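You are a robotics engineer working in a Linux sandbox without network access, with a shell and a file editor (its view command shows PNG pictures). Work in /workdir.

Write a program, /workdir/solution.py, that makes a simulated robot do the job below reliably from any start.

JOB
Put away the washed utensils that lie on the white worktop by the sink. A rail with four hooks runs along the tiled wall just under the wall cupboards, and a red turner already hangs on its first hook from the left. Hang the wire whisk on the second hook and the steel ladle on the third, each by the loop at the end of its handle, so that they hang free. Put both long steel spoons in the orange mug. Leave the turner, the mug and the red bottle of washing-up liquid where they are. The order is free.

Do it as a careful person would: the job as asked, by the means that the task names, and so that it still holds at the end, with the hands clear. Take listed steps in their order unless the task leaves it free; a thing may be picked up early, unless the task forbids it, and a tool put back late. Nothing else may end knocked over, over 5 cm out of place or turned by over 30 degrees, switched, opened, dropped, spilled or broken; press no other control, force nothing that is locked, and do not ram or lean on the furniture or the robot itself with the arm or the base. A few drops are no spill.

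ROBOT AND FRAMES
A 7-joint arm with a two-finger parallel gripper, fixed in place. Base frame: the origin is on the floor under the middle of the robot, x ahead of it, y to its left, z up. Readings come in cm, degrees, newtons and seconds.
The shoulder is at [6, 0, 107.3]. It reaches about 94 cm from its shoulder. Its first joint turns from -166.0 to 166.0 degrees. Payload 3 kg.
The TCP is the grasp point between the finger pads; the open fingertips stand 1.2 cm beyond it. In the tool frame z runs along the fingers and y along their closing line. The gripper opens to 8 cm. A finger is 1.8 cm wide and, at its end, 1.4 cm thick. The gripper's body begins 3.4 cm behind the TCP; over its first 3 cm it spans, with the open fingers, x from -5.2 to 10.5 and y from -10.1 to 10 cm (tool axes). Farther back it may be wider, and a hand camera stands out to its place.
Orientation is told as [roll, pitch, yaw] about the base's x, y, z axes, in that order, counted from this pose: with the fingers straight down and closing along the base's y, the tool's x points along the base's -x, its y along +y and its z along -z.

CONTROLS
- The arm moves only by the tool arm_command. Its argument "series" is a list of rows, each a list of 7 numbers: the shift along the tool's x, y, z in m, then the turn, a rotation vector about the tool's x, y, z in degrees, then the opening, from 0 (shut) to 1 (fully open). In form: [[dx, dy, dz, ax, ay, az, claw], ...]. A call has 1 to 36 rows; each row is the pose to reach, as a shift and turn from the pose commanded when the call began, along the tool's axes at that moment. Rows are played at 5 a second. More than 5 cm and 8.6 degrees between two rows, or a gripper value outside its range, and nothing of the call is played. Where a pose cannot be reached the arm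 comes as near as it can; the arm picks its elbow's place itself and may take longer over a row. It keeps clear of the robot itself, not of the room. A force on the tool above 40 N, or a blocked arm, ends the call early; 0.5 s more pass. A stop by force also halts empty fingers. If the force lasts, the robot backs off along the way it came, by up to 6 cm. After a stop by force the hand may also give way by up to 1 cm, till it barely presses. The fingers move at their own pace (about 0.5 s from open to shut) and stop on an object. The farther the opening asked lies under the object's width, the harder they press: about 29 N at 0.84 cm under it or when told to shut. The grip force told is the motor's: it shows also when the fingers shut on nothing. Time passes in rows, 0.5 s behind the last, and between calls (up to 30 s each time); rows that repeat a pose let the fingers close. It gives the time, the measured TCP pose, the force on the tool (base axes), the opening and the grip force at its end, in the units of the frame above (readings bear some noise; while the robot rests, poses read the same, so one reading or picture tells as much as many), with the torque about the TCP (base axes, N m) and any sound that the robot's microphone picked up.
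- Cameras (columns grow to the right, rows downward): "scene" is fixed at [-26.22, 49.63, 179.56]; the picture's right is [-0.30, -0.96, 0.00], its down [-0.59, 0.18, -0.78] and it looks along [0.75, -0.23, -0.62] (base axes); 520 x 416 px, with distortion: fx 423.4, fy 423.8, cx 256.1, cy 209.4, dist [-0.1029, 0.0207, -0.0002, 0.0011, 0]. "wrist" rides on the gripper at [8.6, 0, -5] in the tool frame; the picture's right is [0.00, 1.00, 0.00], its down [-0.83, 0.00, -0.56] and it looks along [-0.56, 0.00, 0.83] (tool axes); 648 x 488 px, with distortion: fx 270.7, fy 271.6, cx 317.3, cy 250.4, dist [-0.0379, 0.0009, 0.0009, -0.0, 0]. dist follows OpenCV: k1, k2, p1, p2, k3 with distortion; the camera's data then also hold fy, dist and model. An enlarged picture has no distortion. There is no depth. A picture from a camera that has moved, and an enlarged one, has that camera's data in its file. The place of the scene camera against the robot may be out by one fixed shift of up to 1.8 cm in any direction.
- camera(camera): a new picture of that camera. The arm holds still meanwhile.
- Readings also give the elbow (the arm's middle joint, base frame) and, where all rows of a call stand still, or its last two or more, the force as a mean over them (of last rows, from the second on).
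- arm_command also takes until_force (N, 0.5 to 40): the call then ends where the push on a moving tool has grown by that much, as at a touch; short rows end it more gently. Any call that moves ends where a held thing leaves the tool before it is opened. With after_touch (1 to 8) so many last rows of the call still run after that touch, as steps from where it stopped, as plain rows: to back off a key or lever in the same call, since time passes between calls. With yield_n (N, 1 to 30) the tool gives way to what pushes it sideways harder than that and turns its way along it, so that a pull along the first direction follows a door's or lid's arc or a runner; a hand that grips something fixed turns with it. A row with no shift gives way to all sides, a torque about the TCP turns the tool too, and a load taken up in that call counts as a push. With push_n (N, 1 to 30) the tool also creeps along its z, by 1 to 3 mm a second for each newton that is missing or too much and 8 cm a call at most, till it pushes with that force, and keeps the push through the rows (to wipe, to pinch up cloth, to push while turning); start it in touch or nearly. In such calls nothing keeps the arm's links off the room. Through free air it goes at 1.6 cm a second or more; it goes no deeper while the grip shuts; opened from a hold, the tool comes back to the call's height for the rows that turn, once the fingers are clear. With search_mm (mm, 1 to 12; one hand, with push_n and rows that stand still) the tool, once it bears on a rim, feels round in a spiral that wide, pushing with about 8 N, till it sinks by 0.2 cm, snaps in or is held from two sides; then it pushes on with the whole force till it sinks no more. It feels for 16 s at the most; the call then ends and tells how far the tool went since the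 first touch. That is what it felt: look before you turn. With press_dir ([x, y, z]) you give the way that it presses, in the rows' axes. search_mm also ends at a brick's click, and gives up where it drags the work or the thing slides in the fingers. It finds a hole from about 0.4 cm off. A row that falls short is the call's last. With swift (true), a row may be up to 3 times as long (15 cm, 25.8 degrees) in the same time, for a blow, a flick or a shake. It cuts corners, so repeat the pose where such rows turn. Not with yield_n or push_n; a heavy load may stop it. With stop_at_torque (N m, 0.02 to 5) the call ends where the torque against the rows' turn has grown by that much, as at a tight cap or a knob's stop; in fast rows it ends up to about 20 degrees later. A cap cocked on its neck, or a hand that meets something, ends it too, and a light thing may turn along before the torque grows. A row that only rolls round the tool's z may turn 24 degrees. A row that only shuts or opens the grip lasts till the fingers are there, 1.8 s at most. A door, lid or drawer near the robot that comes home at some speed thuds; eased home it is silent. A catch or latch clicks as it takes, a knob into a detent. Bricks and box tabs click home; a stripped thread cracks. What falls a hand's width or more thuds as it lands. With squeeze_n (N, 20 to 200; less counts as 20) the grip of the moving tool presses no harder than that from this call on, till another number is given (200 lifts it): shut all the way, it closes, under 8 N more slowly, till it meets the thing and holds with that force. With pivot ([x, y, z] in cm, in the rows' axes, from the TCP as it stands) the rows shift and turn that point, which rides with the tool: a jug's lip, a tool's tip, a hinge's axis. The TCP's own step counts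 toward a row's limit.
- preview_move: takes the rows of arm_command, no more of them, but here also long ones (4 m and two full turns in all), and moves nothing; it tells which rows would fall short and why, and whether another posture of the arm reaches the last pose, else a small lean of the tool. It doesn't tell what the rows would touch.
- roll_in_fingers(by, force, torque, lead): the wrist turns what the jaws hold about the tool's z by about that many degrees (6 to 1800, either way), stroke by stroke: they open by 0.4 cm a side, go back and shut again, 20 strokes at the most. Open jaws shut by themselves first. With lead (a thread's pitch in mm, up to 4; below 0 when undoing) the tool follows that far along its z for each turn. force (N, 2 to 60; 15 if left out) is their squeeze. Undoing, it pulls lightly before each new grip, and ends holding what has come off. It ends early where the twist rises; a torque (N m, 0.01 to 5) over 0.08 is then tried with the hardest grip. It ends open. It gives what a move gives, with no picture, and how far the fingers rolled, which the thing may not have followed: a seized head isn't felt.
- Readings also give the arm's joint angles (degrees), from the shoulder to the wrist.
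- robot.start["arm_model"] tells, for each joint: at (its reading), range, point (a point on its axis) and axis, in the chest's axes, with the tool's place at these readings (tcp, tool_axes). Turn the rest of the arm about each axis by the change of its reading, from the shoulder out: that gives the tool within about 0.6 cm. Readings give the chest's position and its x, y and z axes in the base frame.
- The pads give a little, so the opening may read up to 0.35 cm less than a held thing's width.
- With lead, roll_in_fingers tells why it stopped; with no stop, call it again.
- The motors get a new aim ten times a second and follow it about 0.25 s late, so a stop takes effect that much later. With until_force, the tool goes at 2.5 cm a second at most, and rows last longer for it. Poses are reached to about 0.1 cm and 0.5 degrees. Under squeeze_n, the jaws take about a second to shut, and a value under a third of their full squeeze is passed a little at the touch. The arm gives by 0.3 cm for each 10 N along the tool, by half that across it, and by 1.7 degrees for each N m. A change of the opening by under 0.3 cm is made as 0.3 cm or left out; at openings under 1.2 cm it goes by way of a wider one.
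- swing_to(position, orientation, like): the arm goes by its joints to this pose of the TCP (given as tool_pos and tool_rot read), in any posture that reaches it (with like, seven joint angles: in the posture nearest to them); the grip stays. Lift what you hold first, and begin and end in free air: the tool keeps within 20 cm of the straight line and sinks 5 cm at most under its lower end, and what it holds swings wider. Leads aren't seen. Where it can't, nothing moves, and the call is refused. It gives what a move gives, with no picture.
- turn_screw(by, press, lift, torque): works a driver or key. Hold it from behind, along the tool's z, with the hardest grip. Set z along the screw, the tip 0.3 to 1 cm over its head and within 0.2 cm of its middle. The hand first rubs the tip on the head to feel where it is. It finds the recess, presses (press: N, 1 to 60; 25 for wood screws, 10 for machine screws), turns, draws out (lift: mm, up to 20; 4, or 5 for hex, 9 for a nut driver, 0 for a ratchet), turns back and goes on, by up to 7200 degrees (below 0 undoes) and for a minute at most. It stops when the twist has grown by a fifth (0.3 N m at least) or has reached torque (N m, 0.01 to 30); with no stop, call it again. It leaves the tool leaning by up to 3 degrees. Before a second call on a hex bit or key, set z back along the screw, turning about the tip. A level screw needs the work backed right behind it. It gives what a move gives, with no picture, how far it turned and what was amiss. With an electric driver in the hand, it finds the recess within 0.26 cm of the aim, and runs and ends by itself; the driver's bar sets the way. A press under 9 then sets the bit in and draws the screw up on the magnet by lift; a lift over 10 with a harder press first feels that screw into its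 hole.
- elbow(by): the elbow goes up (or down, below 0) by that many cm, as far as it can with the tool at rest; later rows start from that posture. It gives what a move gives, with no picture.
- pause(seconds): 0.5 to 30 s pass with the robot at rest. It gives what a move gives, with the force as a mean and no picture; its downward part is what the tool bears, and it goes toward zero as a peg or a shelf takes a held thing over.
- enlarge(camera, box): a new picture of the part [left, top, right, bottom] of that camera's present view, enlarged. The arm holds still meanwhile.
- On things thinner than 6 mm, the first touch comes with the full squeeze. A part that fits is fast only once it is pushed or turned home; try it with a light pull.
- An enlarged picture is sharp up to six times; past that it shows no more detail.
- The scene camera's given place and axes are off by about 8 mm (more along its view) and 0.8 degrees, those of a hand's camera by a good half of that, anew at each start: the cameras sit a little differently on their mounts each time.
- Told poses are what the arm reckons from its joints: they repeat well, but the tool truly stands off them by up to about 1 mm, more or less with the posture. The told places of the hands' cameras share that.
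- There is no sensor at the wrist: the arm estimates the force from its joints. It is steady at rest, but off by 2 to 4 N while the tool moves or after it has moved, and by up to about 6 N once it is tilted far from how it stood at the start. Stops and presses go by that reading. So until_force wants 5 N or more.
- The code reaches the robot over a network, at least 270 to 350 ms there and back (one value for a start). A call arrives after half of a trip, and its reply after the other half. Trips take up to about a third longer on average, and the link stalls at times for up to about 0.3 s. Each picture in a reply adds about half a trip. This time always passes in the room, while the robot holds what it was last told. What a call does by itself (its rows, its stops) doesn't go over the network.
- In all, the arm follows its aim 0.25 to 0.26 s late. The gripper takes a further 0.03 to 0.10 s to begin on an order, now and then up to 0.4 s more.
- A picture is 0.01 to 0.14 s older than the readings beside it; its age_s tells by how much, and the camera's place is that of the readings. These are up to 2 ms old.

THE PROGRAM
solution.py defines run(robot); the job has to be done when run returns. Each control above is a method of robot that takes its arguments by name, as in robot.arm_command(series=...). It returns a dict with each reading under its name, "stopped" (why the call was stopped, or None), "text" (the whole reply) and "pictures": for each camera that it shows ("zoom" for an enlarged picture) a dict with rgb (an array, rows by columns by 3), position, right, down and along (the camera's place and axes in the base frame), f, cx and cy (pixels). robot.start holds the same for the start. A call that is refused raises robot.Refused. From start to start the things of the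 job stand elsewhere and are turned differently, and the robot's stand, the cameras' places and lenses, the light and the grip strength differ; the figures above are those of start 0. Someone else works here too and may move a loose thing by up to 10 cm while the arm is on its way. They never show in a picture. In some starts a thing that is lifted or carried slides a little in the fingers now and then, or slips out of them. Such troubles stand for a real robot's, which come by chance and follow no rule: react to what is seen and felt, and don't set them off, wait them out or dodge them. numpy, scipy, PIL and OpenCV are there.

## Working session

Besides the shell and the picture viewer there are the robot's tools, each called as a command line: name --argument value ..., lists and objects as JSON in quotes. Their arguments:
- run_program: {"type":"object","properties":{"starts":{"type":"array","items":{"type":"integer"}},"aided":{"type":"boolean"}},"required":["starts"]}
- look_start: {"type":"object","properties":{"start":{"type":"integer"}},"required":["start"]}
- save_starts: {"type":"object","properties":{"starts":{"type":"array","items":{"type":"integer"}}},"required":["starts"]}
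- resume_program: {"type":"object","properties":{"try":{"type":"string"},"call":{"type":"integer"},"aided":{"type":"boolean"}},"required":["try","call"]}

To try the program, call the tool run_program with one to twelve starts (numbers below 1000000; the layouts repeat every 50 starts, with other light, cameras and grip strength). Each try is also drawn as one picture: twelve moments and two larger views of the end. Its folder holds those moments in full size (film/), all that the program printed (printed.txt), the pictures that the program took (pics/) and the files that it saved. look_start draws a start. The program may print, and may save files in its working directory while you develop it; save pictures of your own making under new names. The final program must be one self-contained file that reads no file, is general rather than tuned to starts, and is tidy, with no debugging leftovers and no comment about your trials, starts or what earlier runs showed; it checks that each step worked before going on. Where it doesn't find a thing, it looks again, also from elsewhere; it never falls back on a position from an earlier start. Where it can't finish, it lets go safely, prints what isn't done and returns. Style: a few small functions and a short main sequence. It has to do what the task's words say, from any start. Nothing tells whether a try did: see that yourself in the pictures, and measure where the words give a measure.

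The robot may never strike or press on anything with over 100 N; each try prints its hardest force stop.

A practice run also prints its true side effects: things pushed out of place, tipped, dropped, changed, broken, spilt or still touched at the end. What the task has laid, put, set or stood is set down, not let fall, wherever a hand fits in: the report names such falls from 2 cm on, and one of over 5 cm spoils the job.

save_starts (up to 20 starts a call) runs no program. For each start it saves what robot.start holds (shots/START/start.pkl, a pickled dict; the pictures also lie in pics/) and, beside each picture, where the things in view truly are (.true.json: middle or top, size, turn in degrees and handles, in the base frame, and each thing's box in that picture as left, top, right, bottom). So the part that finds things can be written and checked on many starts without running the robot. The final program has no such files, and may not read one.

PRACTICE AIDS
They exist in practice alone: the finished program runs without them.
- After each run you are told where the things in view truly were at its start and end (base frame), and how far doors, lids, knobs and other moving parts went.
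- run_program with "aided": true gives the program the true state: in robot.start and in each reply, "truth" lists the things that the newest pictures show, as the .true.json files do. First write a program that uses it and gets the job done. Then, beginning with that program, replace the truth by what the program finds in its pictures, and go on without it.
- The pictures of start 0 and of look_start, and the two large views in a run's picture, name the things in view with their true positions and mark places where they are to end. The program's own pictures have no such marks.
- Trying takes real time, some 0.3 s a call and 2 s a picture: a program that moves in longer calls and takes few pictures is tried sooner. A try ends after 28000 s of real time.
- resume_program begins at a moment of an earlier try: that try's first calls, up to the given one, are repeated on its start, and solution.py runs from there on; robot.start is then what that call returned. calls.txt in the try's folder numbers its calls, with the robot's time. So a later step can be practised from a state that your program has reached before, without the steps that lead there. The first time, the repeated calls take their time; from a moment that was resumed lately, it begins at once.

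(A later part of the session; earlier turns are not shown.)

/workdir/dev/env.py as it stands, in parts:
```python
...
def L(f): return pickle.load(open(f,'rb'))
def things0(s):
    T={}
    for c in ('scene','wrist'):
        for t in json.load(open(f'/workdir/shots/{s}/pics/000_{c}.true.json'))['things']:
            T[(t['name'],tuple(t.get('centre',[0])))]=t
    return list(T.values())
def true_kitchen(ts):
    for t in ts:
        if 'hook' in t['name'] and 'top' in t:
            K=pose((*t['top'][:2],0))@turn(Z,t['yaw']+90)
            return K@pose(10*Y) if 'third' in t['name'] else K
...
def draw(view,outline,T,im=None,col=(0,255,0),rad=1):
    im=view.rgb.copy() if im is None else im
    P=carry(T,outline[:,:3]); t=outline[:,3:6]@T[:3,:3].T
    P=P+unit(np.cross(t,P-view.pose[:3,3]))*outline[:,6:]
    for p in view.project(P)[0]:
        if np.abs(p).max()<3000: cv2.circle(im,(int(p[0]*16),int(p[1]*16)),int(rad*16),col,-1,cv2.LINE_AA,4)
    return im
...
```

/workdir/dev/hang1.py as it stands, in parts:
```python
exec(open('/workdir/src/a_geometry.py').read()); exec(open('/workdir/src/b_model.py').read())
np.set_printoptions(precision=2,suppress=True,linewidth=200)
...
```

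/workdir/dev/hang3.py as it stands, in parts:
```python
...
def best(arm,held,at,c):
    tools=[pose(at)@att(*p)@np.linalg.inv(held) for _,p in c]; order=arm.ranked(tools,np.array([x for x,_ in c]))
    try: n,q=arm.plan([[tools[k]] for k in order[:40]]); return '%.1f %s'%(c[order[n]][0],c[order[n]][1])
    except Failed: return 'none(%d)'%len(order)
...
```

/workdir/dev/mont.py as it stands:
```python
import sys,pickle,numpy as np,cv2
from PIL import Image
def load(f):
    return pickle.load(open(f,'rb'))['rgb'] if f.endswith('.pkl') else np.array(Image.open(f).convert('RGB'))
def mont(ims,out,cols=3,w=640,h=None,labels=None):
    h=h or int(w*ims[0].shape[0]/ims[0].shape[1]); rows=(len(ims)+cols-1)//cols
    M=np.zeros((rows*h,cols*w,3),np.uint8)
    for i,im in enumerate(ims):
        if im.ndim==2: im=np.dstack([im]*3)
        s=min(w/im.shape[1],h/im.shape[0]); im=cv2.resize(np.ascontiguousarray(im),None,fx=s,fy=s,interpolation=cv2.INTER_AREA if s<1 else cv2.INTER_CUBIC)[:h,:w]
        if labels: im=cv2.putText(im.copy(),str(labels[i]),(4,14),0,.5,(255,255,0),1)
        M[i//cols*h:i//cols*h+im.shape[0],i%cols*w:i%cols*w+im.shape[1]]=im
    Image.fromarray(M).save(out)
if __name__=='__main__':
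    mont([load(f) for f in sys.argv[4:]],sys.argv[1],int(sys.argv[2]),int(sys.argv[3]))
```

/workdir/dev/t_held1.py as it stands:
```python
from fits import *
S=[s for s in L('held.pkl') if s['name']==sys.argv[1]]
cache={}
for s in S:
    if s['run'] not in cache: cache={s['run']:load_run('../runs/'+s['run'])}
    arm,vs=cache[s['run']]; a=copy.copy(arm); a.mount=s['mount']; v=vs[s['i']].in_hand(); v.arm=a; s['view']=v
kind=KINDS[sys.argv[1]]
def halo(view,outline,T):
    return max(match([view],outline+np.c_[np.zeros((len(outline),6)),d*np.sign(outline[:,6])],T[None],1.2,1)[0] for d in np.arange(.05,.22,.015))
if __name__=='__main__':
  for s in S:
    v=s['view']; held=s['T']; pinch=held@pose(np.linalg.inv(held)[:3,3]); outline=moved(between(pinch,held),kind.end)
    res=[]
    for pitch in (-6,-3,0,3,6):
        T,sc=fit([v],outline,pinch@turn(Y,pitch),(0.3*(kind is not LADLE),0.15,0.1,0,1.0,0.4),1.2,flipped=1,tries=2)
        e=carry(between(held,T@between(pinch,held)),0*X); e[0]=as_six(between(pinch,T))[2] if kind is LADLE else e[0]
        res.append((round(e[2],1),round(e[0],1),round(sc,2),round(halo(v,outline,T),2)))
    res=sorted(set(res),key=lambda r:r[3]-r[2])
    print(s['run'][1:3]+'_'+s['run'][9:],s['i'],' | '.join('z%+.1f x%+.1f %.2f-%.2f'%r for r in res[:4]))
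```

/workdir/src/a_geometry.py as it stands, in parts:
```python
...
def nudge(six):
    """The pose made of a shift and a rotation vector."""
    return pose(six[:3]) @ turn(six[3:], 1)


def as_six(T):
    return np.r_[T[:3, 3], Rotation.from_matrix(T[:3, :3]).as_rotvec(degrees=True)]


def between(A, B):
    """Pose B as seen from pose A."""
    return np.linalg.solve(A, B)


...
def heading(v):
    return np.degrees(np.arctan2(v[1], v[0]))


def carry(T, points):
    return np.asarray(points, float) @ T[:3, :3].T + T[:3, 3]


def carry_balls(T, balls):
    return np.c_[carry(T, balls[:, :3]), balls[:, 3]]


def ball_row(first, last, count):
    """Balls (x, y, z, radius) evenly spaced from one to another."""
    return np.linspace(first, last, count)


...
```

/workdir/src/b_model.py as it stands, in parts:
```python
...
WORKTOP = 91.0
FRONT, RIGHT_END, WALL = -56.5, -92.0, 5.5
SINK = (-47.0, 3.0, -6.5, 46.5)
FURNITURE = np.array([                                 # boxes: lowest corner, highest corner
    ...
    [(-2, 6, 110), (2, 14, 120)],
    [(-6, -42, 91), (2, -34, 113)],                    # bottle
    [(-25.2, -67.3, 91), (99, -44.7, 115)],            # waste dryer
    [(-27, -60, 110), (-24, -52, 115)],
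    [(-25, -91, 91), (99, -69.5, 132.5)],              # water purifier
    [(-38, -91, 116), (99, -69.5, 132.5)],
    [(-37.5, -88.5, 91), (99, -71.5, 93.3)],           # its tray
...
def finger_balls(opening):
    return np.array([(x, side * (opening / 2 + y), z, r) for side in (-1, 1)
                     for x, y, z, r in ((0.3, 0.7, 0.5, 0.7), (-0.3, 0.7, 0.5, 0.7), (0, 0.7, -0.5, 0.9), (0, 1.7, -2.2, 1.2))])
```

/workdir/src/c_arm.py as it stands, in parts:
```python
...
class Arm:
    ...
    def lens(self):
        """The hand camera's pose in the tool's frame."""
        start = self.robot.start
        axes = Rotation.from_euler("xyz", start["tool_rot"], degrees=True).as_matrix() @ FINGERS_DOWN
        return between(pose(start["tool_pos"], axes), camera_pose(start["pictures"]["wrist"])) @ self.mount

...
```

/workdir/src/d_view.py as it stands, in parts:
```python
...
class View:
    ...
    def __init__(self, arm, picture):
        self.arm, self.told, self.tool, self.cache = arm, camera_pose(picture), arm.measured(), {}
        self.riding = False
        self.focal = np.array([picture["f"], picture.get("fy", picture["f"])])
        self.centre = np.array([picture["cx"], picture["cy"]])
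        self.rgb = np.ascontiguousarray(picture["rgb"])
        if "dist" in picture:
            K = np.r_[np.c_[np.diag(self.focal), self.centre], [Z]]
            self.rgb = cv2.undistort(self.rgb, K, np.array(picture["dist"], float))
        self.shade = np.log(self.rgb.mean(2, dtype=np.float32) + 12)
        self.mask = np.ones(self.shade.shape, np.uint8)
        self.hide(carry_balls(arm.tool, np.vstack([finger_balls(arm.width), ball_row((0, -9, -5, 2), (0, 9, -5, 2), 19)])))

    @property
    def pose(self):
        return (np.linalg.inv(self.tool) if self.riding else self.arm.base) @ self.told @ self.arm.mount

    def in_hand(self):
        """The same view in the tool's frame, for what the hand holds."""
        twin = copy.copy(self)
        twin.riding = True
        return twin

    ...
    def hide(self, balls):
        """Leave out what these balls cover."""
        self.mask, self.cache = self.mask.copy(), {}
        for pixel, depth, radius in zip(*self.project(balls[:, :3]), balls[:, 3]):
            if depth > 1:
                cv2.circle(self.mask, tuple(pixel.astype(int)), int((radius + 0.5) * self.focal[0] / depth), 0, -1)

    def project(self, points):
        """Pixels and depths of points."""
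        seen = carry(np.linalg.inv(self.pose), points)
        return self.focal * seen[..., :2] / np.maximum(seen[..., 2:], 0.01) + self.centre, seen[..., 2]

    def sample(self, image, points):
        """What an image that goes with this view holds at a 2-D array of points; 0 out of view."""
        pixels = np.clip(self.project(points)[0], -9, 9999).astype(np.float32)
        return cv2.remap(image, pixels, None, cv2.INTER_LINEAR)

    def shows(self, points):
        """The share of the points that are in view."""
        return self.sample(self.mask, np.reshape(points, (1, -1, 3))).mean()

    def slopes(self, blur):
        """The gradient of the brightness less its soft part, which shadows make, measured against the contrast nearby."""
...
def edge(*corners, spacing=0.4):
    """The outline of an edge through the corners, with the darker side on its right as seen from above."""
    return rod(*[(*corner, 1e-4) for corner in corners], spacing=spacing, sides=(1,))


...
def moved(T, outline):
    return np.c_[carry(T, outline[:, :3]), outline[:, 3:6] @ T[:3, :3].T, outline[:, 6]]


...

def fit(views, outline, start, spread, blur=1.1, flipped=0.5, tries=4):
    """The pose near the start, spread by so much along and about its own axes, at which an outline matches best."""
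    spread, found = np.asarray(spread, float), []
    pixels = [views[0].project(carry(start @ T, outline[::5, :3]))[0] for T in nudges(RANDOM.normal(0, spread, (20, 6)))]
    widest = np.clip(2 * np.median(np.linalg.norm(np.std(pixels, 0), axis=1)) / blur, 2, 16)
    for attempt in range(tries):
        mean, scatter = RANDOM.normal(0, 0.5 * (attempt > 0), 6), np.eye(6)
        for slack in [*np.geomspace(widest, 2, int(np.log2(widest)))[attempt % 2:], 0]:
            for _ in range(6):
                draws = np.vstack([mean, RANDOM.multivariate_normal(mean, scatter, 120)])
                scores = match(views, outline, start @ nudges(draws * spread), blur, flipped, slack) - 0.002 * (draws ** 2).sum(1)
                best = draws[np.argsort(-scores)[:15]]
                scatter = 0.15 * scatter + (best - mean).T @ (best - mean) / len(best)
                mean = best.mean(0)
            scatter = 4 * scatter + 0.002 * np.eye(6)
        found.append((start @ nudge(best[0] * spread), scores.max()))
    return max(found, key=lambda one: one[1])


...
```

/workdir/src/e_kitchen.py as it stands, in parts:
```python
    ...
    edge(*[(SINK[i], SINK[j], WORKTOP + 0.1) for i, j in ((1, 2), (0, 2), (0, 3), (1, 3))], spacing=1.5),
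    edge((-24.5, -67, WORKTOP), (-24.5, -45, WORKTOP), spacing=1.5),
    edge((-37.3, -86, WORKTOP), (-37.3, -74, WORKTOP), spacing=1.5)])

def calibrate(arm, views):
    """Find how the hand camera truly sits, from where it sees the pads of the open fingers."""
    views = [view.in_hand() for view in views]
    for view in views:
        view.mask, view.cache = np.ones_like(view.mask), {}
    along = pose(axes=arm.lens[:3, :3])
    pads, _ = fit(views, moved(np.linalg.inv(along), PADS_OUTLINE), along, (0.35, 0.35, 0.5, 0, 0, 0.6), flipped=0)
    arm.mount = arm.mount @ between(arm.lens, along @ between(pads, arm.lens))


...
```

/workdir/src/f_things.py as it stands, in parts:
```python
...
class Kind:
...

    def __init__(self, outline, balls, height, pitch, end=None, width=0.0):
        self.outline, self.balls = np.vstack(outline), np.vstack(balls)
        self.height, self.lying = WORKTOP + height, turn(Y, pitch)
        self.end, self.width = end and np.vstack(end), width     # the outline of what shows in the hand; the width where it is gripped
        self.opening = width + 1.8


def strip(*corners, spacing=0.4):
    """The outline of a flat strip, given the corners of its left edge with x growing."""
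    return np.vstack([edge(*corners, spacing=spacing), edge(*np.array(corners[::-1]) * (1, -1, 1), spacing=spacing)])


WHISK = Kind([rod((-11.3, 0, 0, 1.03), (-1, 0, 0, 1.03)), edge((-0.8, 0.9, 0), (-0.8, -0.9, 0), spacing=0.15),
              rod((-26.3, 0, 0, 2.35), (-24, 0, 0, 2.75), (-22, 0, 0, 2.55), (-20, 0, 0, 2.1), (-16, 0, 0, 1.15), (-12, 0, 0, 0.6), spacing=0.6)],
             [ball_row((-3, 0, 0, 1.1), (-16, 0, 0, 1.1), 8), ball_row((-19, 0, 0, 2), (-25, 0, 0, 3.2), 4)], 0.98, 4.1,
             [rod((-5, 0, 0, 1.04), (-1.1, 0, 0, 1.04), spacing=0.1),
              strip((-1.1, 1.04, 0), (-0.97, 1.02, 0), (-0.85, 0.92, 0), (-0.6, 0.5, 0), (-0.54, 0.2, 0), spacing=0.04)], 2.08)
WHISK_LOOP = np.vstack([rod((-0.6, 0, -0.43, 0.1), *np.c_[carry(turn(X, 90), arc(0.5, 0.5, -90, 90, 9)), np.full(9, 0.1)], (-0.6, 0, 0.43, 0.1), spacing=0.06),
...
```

```bash
cd /workdir/dev && cat > t_base.py <<'EOF'
from env import *
E=[]
for d in sorted(sum([glob.glob('../runs/%s*'%p) for p in sys.argv[1:]],[])):
    s=int(d.split('start')[1])%50
    K=true_kitchen(things0(s))
    fs=sorted(glob.glob(d+'/view*.pkl'))
    rs=[L(f) for f in fs[:14]]
    if K is None:
        for f in fs:
            K=true_kitchen(L(f)['reading'].get('truth',[]))
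            if K is not None: break
    rs=[r for r in rs if r['tag'] not in('survey','get_bearings')]
    if K is None or not rs: continue
    r=rs[0]
    Eb=r['base']@K
    e=carry(Eb,[(0,0,0),(-25,-55,0)])[:,:2].ravel()-(0,0,-25,-55); E.append(e)
    print(d[8:],e,'%.2f'%heading(Eb[:3,0]),as_six(r['mount']))
print(np.mean(E,0),np.std(E,0))
EOF
python t_base.py 021 022 023 024 025 026
```

```text
021_start10 [-0.75  0.81 -0.32  0.61] 0.45 [ 0.31 -0.07 -0.27 -0.    0.    0.68]
021_start16 [-0.23  0.22 -0.28  0.24] -0.05 [ 0.01 -0.32 -0.48 -0.    0.   -0.37]
021_start18 [-0.24 -0.04 -0.3  -0.01] -0.06 [-0.23 -0.16  0.35 -0.    0.    0.51]
021_start6 [-0.22 -0.01 -0.29  0.03] -0.08 [-0.05 -0.19  0.36  0.   -0.    0.11]
022_start10 [-0.56  0.74 -0.22  0.59] 0.36 [ 0.3  -0.15 -0.31 -0.   -0.    0.57]
022_start16 [-0.34  0.29 -0.28  0.26] 0.07 [ 0.02 -0.29 -0.45 -0.    0.   -0.16]
022_start24 [-0.93  0.17 -0.66  0.05] 0.28 [ 0.28  0.25  1.01  0.   -0.   -0.1 ]
023_start19 [-0.21  0.61  0.05  0.5 ] 0.27 [ 0.07 -0.22 -0.48 -0.    0.    0.29]
024_start19 [-0.11  0.59  0.08  0.5 ] 0.20 [ 0.04 -0.21 -0.49 -0.    0.    0.19]
025_start13 [-0.64  0.38 -0.33  0.24] 0.33 [-0.38  0.25  0.49 -0.   -0.    0.15]
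025_start4 [-0.28  0.5  -0.1   0.42] 0.19 [-0.29  0.51  0.91 -0.   -0.    0.28]
025_start9 [-0.24  0.01 -0.31  0.04] -0.07 [-0.19 -0.06 -0.18  0.    0.   -0.3 ]
026_start52 [-0.44  0.09 -0.49  0.12] -0.05 [ 0.17 -0.34 -0.01 -0.    0.    0.66]
026_start61 [-0.27  0.16 -0.25  0.14] 0.03 [-0.18  0.17 -0.02 -0.    0.    0.15]
026_start62 [-0.32  0.27 -0.28  0.25] 0.03 [-0.41  0.41 -0.37 -0.    0.    0.26]
[-0.39  0.32 -0.27  0.26] [0.23 0.27 0.18 0.2 ]
```

```bash
cd /workdir && rm -rf /tmp/src_bak2 && cp -r src /tmp/src_bak2 && python - <<'EOF'
import re
def sub(f,a,b,n=1):
    s=open('src/'+f).read(); assert s.count(a)>=1,(f,a); open('src/'+f,'w').write(s.replace(a,b) if n==0 else s.replace(a,b,n))
# model
sub('b_model.py','FRONT, RIGHT_END, WALL = -56.5, -92.0, 5.5\nSINK = (-47.0, 3.0, -6.5, 46.5)','FRONT, RIGHT_END, WALL = -56.2, -92.3, 5.5\nSINK = (-46.7, 3.3, -6.8, 46.2)')
sub('b_model.py','[(-6, -42, 91), (2, -34, 113)],                    # bottle','[(-7, -42.5, 91), (2, -33, 114)],                  # bottle')
sub('b_model.py','[(-25.2, -67.3, 91), (99, -44.7, 115)],            # waste dryer\n    [(-27, -60, 110), (-24, -52, 115)],',
 '[(-25.2, -67.5, 91), (99, -44.2, 117)],            # waste dryer\n    [(-28.5, -60.5, 110), (-24, -51, 116)],            # the handle of its lid')
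sub('b_model.py','[(-38, -91, 116), (99, -69.5, 132.5)],','[(-39, -91, 116), (99, -69.5, 132.5)],')
sub('e_kitchen.py','edge((-24.5, -67, WORKTOP), (-24.5, -45, WORKTOP)','edge((-24.2, -67, WORKTOP), (-24.2, -45, WORKTOP)')
sub('e_kitchen.py','edge((-37.3, -86, WORKTOP), (-37.3, -74, WORKTOP)','edge((-37, -86, WORKTOP), (-37, -74, WORKTOP)')
sub('e_kitchen.py','''    views = [view.in_hand() for view in views]
    for view in views:
        view.mask, view.cache = np.ones_like(view.mask), {}
    along = pose(axes=arm.lens[:3, :3])
    pads, _ = fit(views, moved(''','''    along = pose(axes=arm.lens[:3, :3])
    pads, _ = fit([view.in_hand() for view in views], moved(''')
# view
sub('d_view.py','''        self.hide(carry_balls(arm.tool, np.vstack([finger_balls(arm.width), ball_row((0, -9, -5, 2), (0, 9, -5, 2), 19)])))
''','''        self.hide(carry_balls(arm.tool, ball_row((2.5, -9, -4.4, 1.15), (2.5, 9, -4.4, 1.15), 37)))
        self.with_fingers = self.mask
        self.hide(carry_balls(arm.tool, finger_balls(arm.width)))
''')
sub('d_view.py','''        """The same view in the tool's frame, for what the hand holds."""
        twin = copy.copy(self)
        twin.riding = True
''','''        """The same view in the tool's frame, for the fingers and what they hold."""
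        twin = copy.copy(self)
        twin.riding, twin.mask, twin.cache = True, self.with_fingers, {}
''')
sub('d_view.py','''def fit(views, outline, start, spread, blur=1.1, flipped=0.5, tries=4):
    """The pose near the start, spread by so much along and about its own axes, at which an outline matches best."""''',
'''def fit(views, outline, start, spread, blur=1.1, flipped=0.5, tries=4, toll=0.002):
    """The pose near the start at which an outline matches best, and how well.

    It is sought within a spread along and about the start's axes; to go that far along one costs the toll."""''')
sub('d_view.py','- 0.002 * (draws ** 2).sum(1)','- (draws ** 2 * toll).sum(1)')
# things
sub('f_things.py','''    def __init__(self, outline, balls, height, pitch, end=None, width=0.0):''','''    def __init__(self, outline, balls, height, pitch, end=None, width=0.0):''')
sub('f_things.py','''(-0.6, 0.5, 0), (-0.54, 0.2, 0), spacing=0.04)], 2.08)''','''(-0.6, 0.5, 0), (-0.54, 0.2, 0), spacing=0.04),
              strip((-0.2, 0.11, 0.17), (0.5, 0.1, 0.17), spacing=0.05), strip((0.52, 0.09, 0.17), (0.58, 0.01, 0.17), spacing=0.007)], 2.08)''')
EOF
cat > dev/t_held2.py <<'EOF'
from t_held1 import *
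toll=np.array([.002,.002,float(sys.argv[2]),0,float(sys.argv[2]),.002])
play={'whisk':(0.3,0.15,0.3,0,1.5,0.4),'ladle':(0,0.15,0.3,0,2,0.4)}[sys.argv[1]]
slide=nudge(np.array(eval(sys.argv[3]),float)) if len(sys.argv)>3 else np.eye(4)
run=None; ims=[];lab=[]
for s in S:
    v=s['view']; first=s['run']!=run
    if first:
        run=s['run']; held=s['start']; print('\n'+run[1:3]+'_'+run[9:],end=' ')
    pinch=held@pose(np.linalg.inv(held)[:3,3]); outline=moved(between(pinch,held),kind.end)
    for w in (1,3):
        T,sc=fit([v],outline,pinch if first else pinch@slide,np.array(play)*(w,1,w,0,w,1),1.2,flipped=1,toll=toll)
        if sc>.5: break
    new=T@between(pinch,held); e=carry(between(held,new),0*X)
    print('| %d x%+.1f z%+.1f %.2f%s'%(s['i'],e[0],e[2],sc,'*'*(w>1)),end=' ')
    if first or len(sys.argv)<4: held=new
    if kind is WHISK:
        im=draw(v,WHISK.end[::2],new,rad=.7)
        c=v.project(new[:3,3])[0].astype(int); im=cv2.copyMakeBorder(im,200,200,200,200,0)[c[1]+200-70:c[1]+200+150,c[0]+200-105:c[0]+200+105]
        ims.append(im); lab.append('%s %d %.2f'%(s['run'][1:3]+'_'+s['run'][9:],s['i'],sc))
if ims: mont(ims,'/workdir/v/a.png',9,210,220,labels=lab)
EOF
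cd dev; python t_held2.py whisk 0.1
```

```text
21_10 | 13 x-0.3 z+0.1 0.88 | 14 x+0.1 z-0.1 0.68 | 18 x+0.1 z-0.1 0.72 
21_16 | 13 x-0.1 z+0.1 0.85 | 14 x-0.2 z-0.2 0.57 | 18 x+0.0 z-0.1 0.61 
21_18 | 13 x-0.2 z-0.0 0.80 | 14 x+0.3 z-0.1 0.65 | 18 x-0.1 z-0.2 1.06 
21_6 | 13 x-0.0 z+0.2 0.94 | 14 x+0.0 z-0.2 0.65 | 18 x+0.0 z-0.0 1.08 
22_10 | 22 x-0.4 z+0.1 0.78 | 23 x+0.1 z-0.1 0.75 | 27 x+0.1 z-0.1 0.83 
22_16 | 22 x-0.4 z+0.1 0.89 | 23 x-0.0 z-0.0 0.64 | 27 x+0.4 z-0.1 0.76 
22_24 | 24 x-0.1 z-0.3 0.66 | 25 x+0.2 z+0.1 0.58 | 29 x-0.0 z-0.1 0.72 
26_50 | 21 x-0.2 z+0.1 0.82 | 22 x-0.1 z-0.2 0.69 | 26 x+0.1 z-0.1 0.82 
26_52 | 29 x-0.1 z+0.1 0.90 | 30 x-0.0 z-0.3 0.76 | 34 x-0.0 z-0.1 0.80 
26_55 | 21 x-0.3 z-0.1 0.78 | 22 x+0.1 z-0.1 0.63 | 26 x+0.3 z-0.1 0.69 | 27 x+0.0 z-0.1 0.79 | 28 x+0.0 z-0.0 0.80 | 29 x+0.2 z-0.1 0.66 | 30 x-0.0 z-0.0 0.72 | 31 x+0.1 z-0.1 0.72 | 32 x+0.0 z+0.0 0.73 
26_61 | 21 x-0.3 z+0.1 0.70 | 22 x+0.1 z-0.1 0.58 | 26 x+0.3 z-0.0 0.71 
26_62 | 21 x-0.3 z-0.0 0.83 | 22 x+0.2 z-0.3 0.68 | 26 x+0.1 z-0.2 0.83 
26_64 | 33 x+0.0 z+0.1 0.95 | 34 x+0.1 z-0.1 0.95 | 38 x+0.0 z-0.0 0.99 
```

View /workdir/v/a.png

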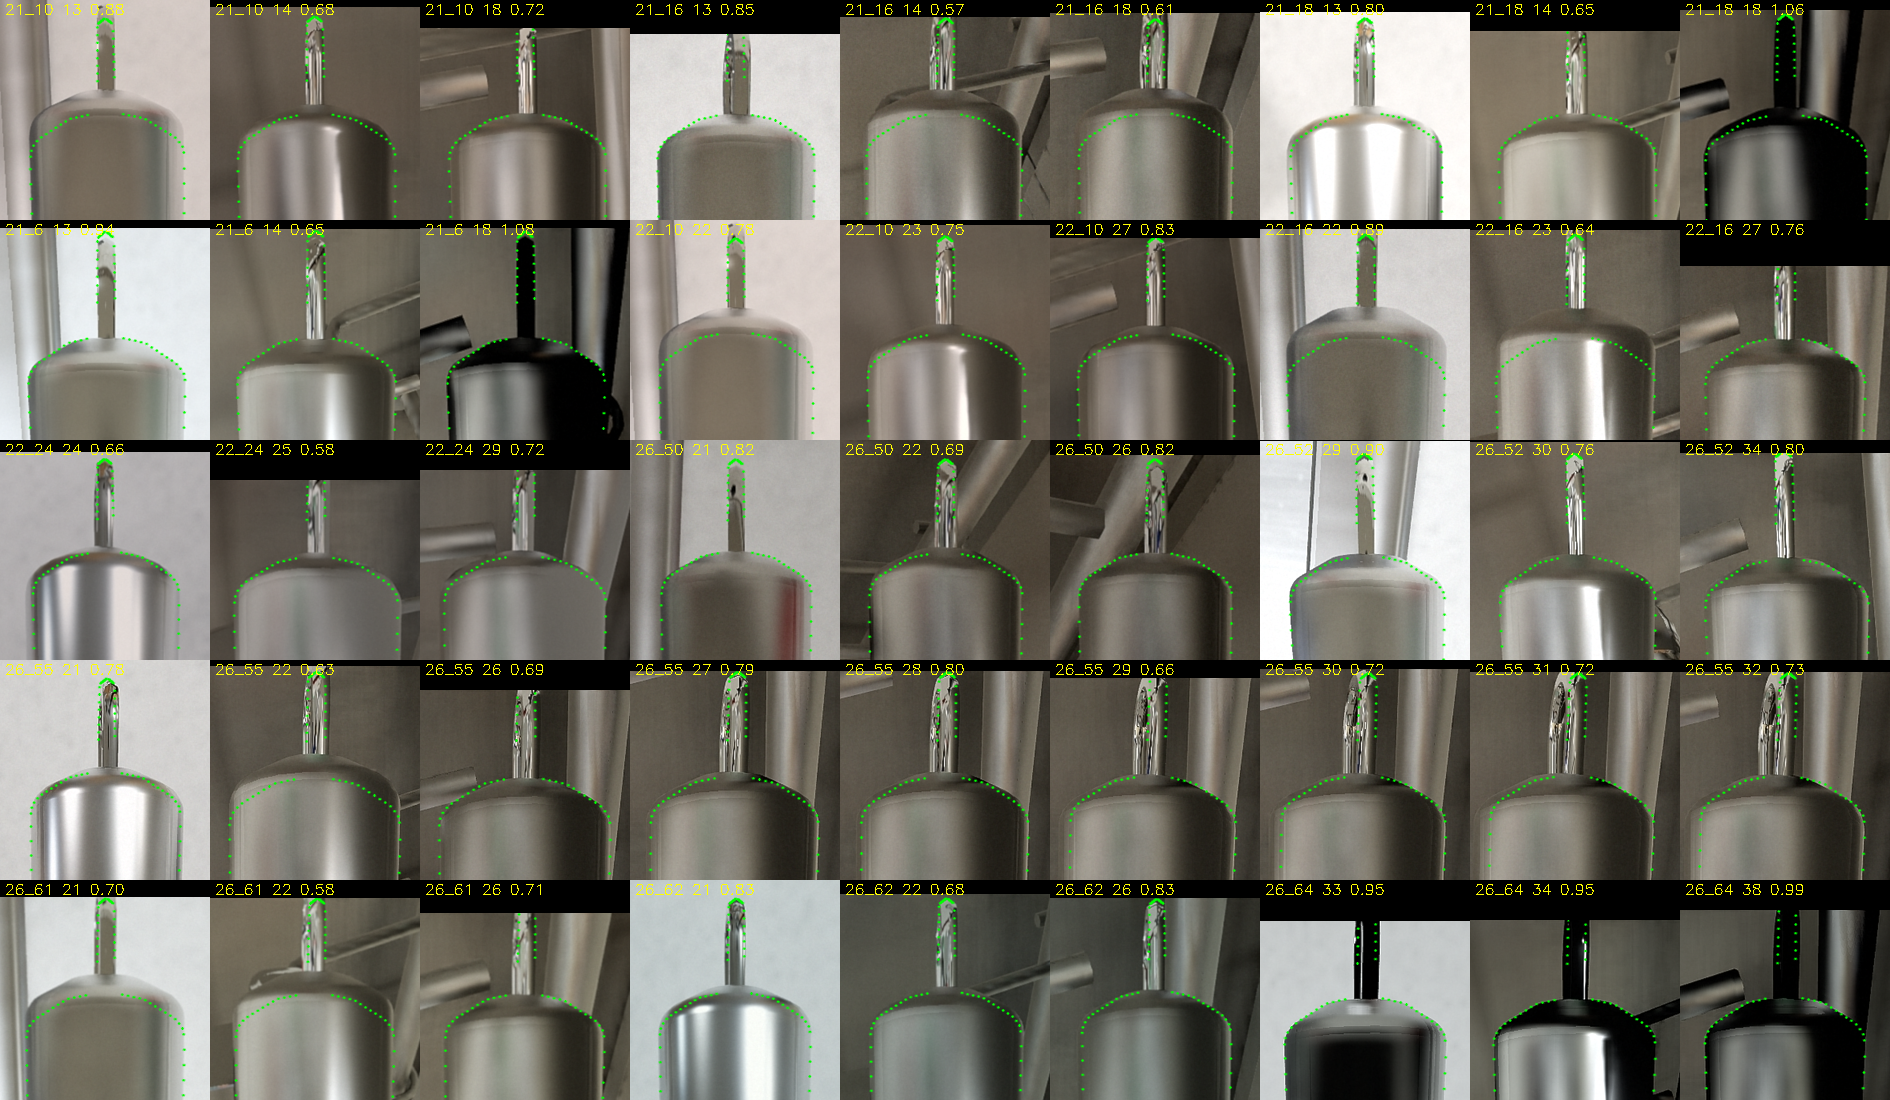

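```bash
cd /workdir/dev && cat > t_held3.py <<'EOF'
from t_held1 import *
ims=[];lab=[]
for s in S:
    v=s['view']; T=s['T']
    xs=np.arange(-1.2,1.6,.02); ys=np.arange(-.24,.25,.01)
    grid=carry(T,np.stack(np.meshgrid(xs,ys,[.17],indexing='ij'),-1)[:,:,0])
    if v.shows(carry(T,[(.72,0,.17)]))<1: continue
    v.cache={}
    e=np.abs(v.sample(v.slopes(1.2)[...,0],grid)).max(1)
    g=v.sample(v.shade,grid); e2=np.abs(np.diff(ndimage.gaussian_filter(g,1),axis=1)).sum(1)
    im=cv2.resize(np.ascontiguousarray(v.sample(v.rgb,grid).transpose(1,0,2)),(420,75))
    pl=np.full((80,420,3),255,np.uint8)
    for a,c in ((e/2,(255,0,0)),(np.minimum(e2/1.5,1),(0,0,255))):
        cv2.polylines(pl,[np.c_[np.arange(len(xs))*3,79-a*78].astype(np.int32)],0,c,1)
    im=np.vstack([im,pl]); x=int((.6+1.2)/.02*3); cv2.line(im,(x,60),(x,155),(0,160,0),1)
    ims.append(im); lab.append('%s %d'%(s['run'][1:3]+'_'+s['run'][9:],s['i']))
mont(ims,'/workdir/v/a.png',4,420,155,labels=lab)
EOF
python t_held3.py whisk
```

```text
(no output)
```

View /workdir/v/a.png

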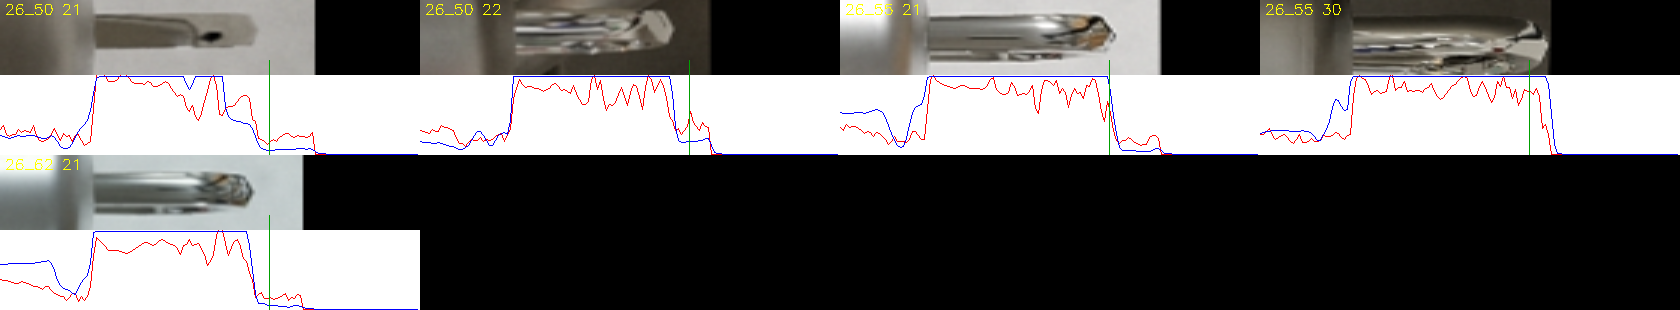

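```bash
cd /workdir && ls && ls src dev && wc -l src/*.py dev/dbg.py && cat build.sh && cat src/a_geometry.py src/b_model.py
```

```text
build.sh
dev
logs.sh
pics
runs
shots
solution.py
src
start0
sum.sh
v
dev:
base0.py
bases.pkl
d_view_old.txt
dbg.py
env.py
ex0.py
ex1.py
ex10.py
ex11.py
ex2.py
ex3.py
ex4.py
ex5.py
ex6.py
ex7.py
ex8.py
ex9.py
fits.py
full.py
hang1.py
hang2.py
hang3.py
held.pkl
heldset.py
ladleT.pkl
m0.py
mont.py
mount10.npy
mount2.npy
mount7.npy
old_kitchen.txt
r1.py
rect.py
show.py
t_base.py
t_box.py
t_cal.py
t_cal2.py
t_dbg.py
t_find.py
t_find2.py
t_fit.py
t_fit2.py
t_gap.py
t_grasp.py
t_hang.py
t_hang2.py
t_hang3.py
t_he.py
t_he2.py
t_held0.py
t_held1.py
t_held2.py
t_held3.py
t_hung.py
t_kitchen.py
t_lad.py
t_lay.py
t_m1.py
t_m2.py
t_m3.py
t_m4.py
t_m5.py
t_m6.py
t_mug.py
t_pad.py
t_pad2.py
t_pad3.py
t_plan.py
t_ref.py
t_sil.py
t_sil2.py
t_slide.py
t_spoon.py
t_strip.py
t_surv.py
t_surv2.py
t_sw.py
t_sw2.py
t_v.py
truth.py
whiskT.pkl

src:
a_geometry.py
b_model.py
c_arm.py
d_view.py
e_kitchen.py
f_things.py
g_survey.py
h_pick.py
i_hang.py
j_mug.py
k_job.py
   81 src/a_geometry.py
   99 src/b_model.py
  247 src/c_arm.py
  180 src/d_view.py
   35 src/e_kitchen.py
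   74 src/f_things.py
   51 src/g_survey.py
  166 src/h_pick.py
  156 src/i_hang.py
  115 src/j_mug.py
   68 src/k_job.py
   37 dev/dbg.py
 1309 total
#!/bin/sh
cd /workdir; cat src/[a-y]_*.py dev/dbg.py dev/$1.py > solution.py; python -c "import ast;ast.parse(open('/workdir/solution.py').read())"; python -m pyflakes solution.py 2>/dev/null | head
"""Hang the whisk and the ladle on their hooks and stand both long spoons in the mug.

Lengths are in cm, angles in degrees and poses are 4 x 4 matrices.  Once the kitchen has been found in the
pictures, all is reckoned in its frame: x towards the wall, y to the left along it, z up from the floor, with
the origin under the second hook.
"""
import collections
import contextlib
import copy
import itertools

import cv2
import numpy as np
from scipy import ndimage
from scipy.spatial.transform import Rotation

X, Y, Z = np.eye(3)
RANDOM = np.random.default_rng(0)


class Failed(Exception):
    """A step did not work."""


# ---------------------------------------------------------------- geometry

def unit(v):
    return np.asarray(v, float) / np.linalg.norm(v, axis=-1, keepdims=True)


def pose(position=(0, 0, 0), axes=np.eye(3)):
    T = np.eye(4)
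    T[:3, :3], T[:3, 3] = axes, position
    return T


def turn(axis, angle):
    return pose(axes=Rotation.from_rotvec(np.asarray(axis, float) * angle, degrees=True).as_matrix())


def nudge(six):
    """The pose made of a shift and a rotation vector."""
    return pose(six[:3]) @ turn(six[3:], 1)


def as_six(T):
    return np.r_[T[:3, 3], Rotation.from_matrix(T[:3, :3]).as_rotvec(degrees=True)]


def between(A, B):
    """Pose B as seen from pose A."""
    return np.linalg.solve(A, B)


def back(tool, distance):
    return tool @ pose(-distance * Z)


def heading(v):
    return np.degrees(np.arctan2(v[1], v[0]))


def carry(T, points):
    return np.asarray(points, float) @ T[:3, :3].T + T[:3, 3]


def carry_balls(T, balls):
    return np.c_[carry(T, balls[:, :3]), balls[:, 3]]


def ball_row(first, last, count):
    """Balls (x, y, z, radius) evenly spaced from one to another."""
    return np.linspace(first, last, count)


def glide(A, B, step, swivel):
    """Poses after A up to B, at most so many cm and degrees apart."""
    six = as_six(between(A, B))
    count = int(max(np.linalg.norm(six[:3]) / step, np.linalg.norm(six[3:]) / swivel)) + 1
    return [A @ nudge(six * (k + 1) / count) for k in range(count)]


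# ---------------------------------------------------------------- the arm and the kitchen as bodies

LINKS = [(0, 0, 0), (0, 0, -90), (0, 31.6, 90), (8.25, 0, 90), (-8.25, 38.4, -90), (0, 0, 90), (8.8, 0, 90)]
SENSE, ZERO = np.array([1, 1, 1, -1, 1, -1, 1]), np.array([0, 0, 0, 0, 0, 180, 180])
LOWEST, HIGHEST = np.array([-160, -95, -160, 33, -160, -29, -206]), np.array([160, 95, 160, 166, 160, 157, 116])
SHOULDER, WRIST_TO_TCP = np.array([6, 0, 107.3]), 20.7
FINGERS_DOWN = np.diag([-1.0, 1, -1])
ARM_BALLS = {2: [(0, 0, -18, 6.2), (0, 0, -10, 6.2), (4, 2, -4, 6.2), (8.25, 5, 0, 6)],
             3: [(0, 0, 5, 6), (-4, 4, 1, 6.2), (-8.25, 10, 0, 6.2)],
             4: [(0, 0, -22, 6), (0, 4, -18, 5), (0, 8, -13, 3.8), (0, 9, -8, 3.8), (0, 8.3, 0, 5.2), (0, 4, 0, 5.4)],
             5: [(0, 0, 0.8, 5.2), (8.8, 4.3, 0, 5.3), (8.8, -1.5, 0, 4.8)]}
HAND_BALLS = np.vstack([ball_row((0, -8.3, z, 2.1), (0, 8.3, z, 2.1), 9) for z in (-5.2, -8.2)]
                       + [[(0, 0, -13.5, 5), (0, 7.5, -12, 2.8), (0, -7.5, -12, 2.8), (-3.8, 0, -6.4, 2.9),
                           (5.5, 0, -8, 1.4), (9.4, 0, -6.2, 2.4)]])
STAND_BALLS = np.vstack([ball_row((4, 0, 80, 11), (6, 0, 107, 10), 4), ball_row((-16, 17, 76, 4), (-16, 17, 150, 4), 14),
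                         ball_row((-13, 10, 155, 9), (-13, 26, 155, 9), 3)])

WORKTOP = 91.0
FRONT, RIGHT_END, WALL = -56.2, -92.3, 5.5
SINK = (-46.7, 3.3, -6.8, 46.2)
FURNITURE = np.array([                                 # boxes: lowest corner, highest corner
    [(FRONT, -300, 0), (99, 300, WORKTOP)],
    [(FRONT - 4, -300, 0), (99, 300, 86)],             # handles of the floor units
    [(WALL, -300, 0), (99, 300, 300)],
    [(-27.8, -300, 151.5), (99, 300, 300)],            # wall cupboards
    [(-32.5, -300, 155), (99, 300, 300)],              # their handles
    [(1.2, -30, 146), (99, 20, 150)],                  # rail
    [(-22.5, 18, 110), (3, 23, 128.5)],                # tap
    [(-5, 10, 91), (3, 26, 112)],
    [(-22, 32, 91), (99, 300, 128)],                   # second tap and soap
    [(-60, 50, 91), (99, 300, 135)],                   # things beyond the sink
    [(-1.5, 8.3, 119), (2, 11.7, 144)],                # turner
    [(-2, 6, 110), (2, 14, 120)],
    [(-7, -42.5, 91), (2, -33, 114)],                  # bottle
    [(-25.2, -67.5, 91), (99, -44.2, 117)],            # waste dryer
    [(-28.5, -60.5, 110), (-24, -51, 116)],            # the handle of its lid
    [(-25, -91, 91), (99, -69.5, 132.5)],              # water purifier
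    [(-39, -91, 116), (99, -69.5, 132.5)],
    [(-37.5, -88.5, 91), (99, -71.5, 93.3)],           # its tray
    [(-60, -300, 0), (99, -93, 104)],                  # things on the next table
    [(-30, -300, 0), (99, -91, 150)]])


def link_poses(base, joints):
    """For n postures, the poses of the seven links and of the tool: n x 8 x 4 x 4."""
    angles = np.radians(np.atleast_2d(joints) * SENSE + ZERO)
    T, poses = base @ pose(SHOULDER), []
    for (length, offset, twist), c, s in zip(LINKS, np.cos(angles.T), np.sin(angles.T)):
        ct, st = np.cos(np.radians(twist)), np.sin(np.radians(twist))
        step = np.tile([[0, 0, 0, length], [0, 0, -st, -st * offset], [0, 0, ct, ct * offset], [0, 0, 0, 1]], (len(c), 1, 1))
        step[:, :3, :2] = np.array([[c, -s], [s * ct, c * ct], [s * st, c * st]]).transpose(2, 0, 1)
        T = T @ step
        poses.append(T)
    return np.stack(poses + [T @ pose(WRIST_TO_TCP * Z)], 1)


def solve_joints(base, goal, seeds, rounds=40):
    """The postures near the seeds that bring the tool to the goal, and which of them do."""
    joints = np.array(np.atleast_2d(seeds), float)
    for _ in range(rounds):
        links = link_poses(base, joints)
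        tool = links[:, 7]
        miss = np.c_[(goal[:3, 3] - tool[:, :3, 3]) / 30,
                     Rotation.from_matrix(goal[:3, :3] @ tool[:, :3, :3].transpose(0, 2, 1)).as_rotvec()]
        there = np.abs(miss).max(1) < 0.002
        if there.all():
            break
        axes = links[:, :7, :3, 2] * SENSE[:, None]
        J = np.concatenate([np.cross(axes, tool[:, None, :3, 3] - links[:, :7, :3, 3]) / 30, axes], 2)
        J[((joints <= LOWEST) | (joints >= HIGHEST)) & (RANDOM.random(joints.shape) < 0.7)] = 0
        step = (J @ np.linalg.solve(J.transpose(0, 2, 1) @ J + 0.001 * np.eye(6), miss[..., None]))[..., 0]
        step *= 0.5 / np.maximum(np.abs(step).max(1, keepdims=True), 0.5)
        joints = np.clip(joints + np.degrees(step), LOWEST, HIGHEST)
    return joints, there


def placed(poses, balls):
    """Balls that ride on each of n poses: n x balls x 4."""
    balls = np.asarray(balls, float)
    centres = balls[:, :3] @ poses[:, :3, :3].transpose(0, 2, 1) + poses[:, None, :3, 3]
    return np.concatenate([centres, np.broadcast_to(balls[:, 3:], centres.shape[:2] + (1,))], 2)


def gap_to_boxes(balls, boxes):
    outside = np.maximum(boxes[:, 0] - balls[..., None, :3], balls[..., None, :3] - boxes[:, 1])
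    distance = np.linalg.norm(np.maximum(outside, 0), axis=-1) + np.minimum(outside.max(-1), 0)
    return (distance - balls[..., 3:]).min((-1, -2), initial=99)


def gap_to_balls(balls, others):
    distance = np.linalg.norm(balls[..., :, None, :3] - others[..., None, :, :3], axis=-1)
    return (distance - balls[..., :, None, 3] - others[..., None, :, 3]).min((-1, -2), initial=99)


def finger_balls(opening):
    return np.array([(x, side * (opening / 2 + y), z, r) for side in (-1, 1)
                     for x, y, z, r in ((0.3, 0.7, 0.5, 0.7), (-0.3, 0.7, 0.5, 0.7), (0, 0.7, -0.5, 0.9), (0, 1.7, -2.2, 1.2))])
```

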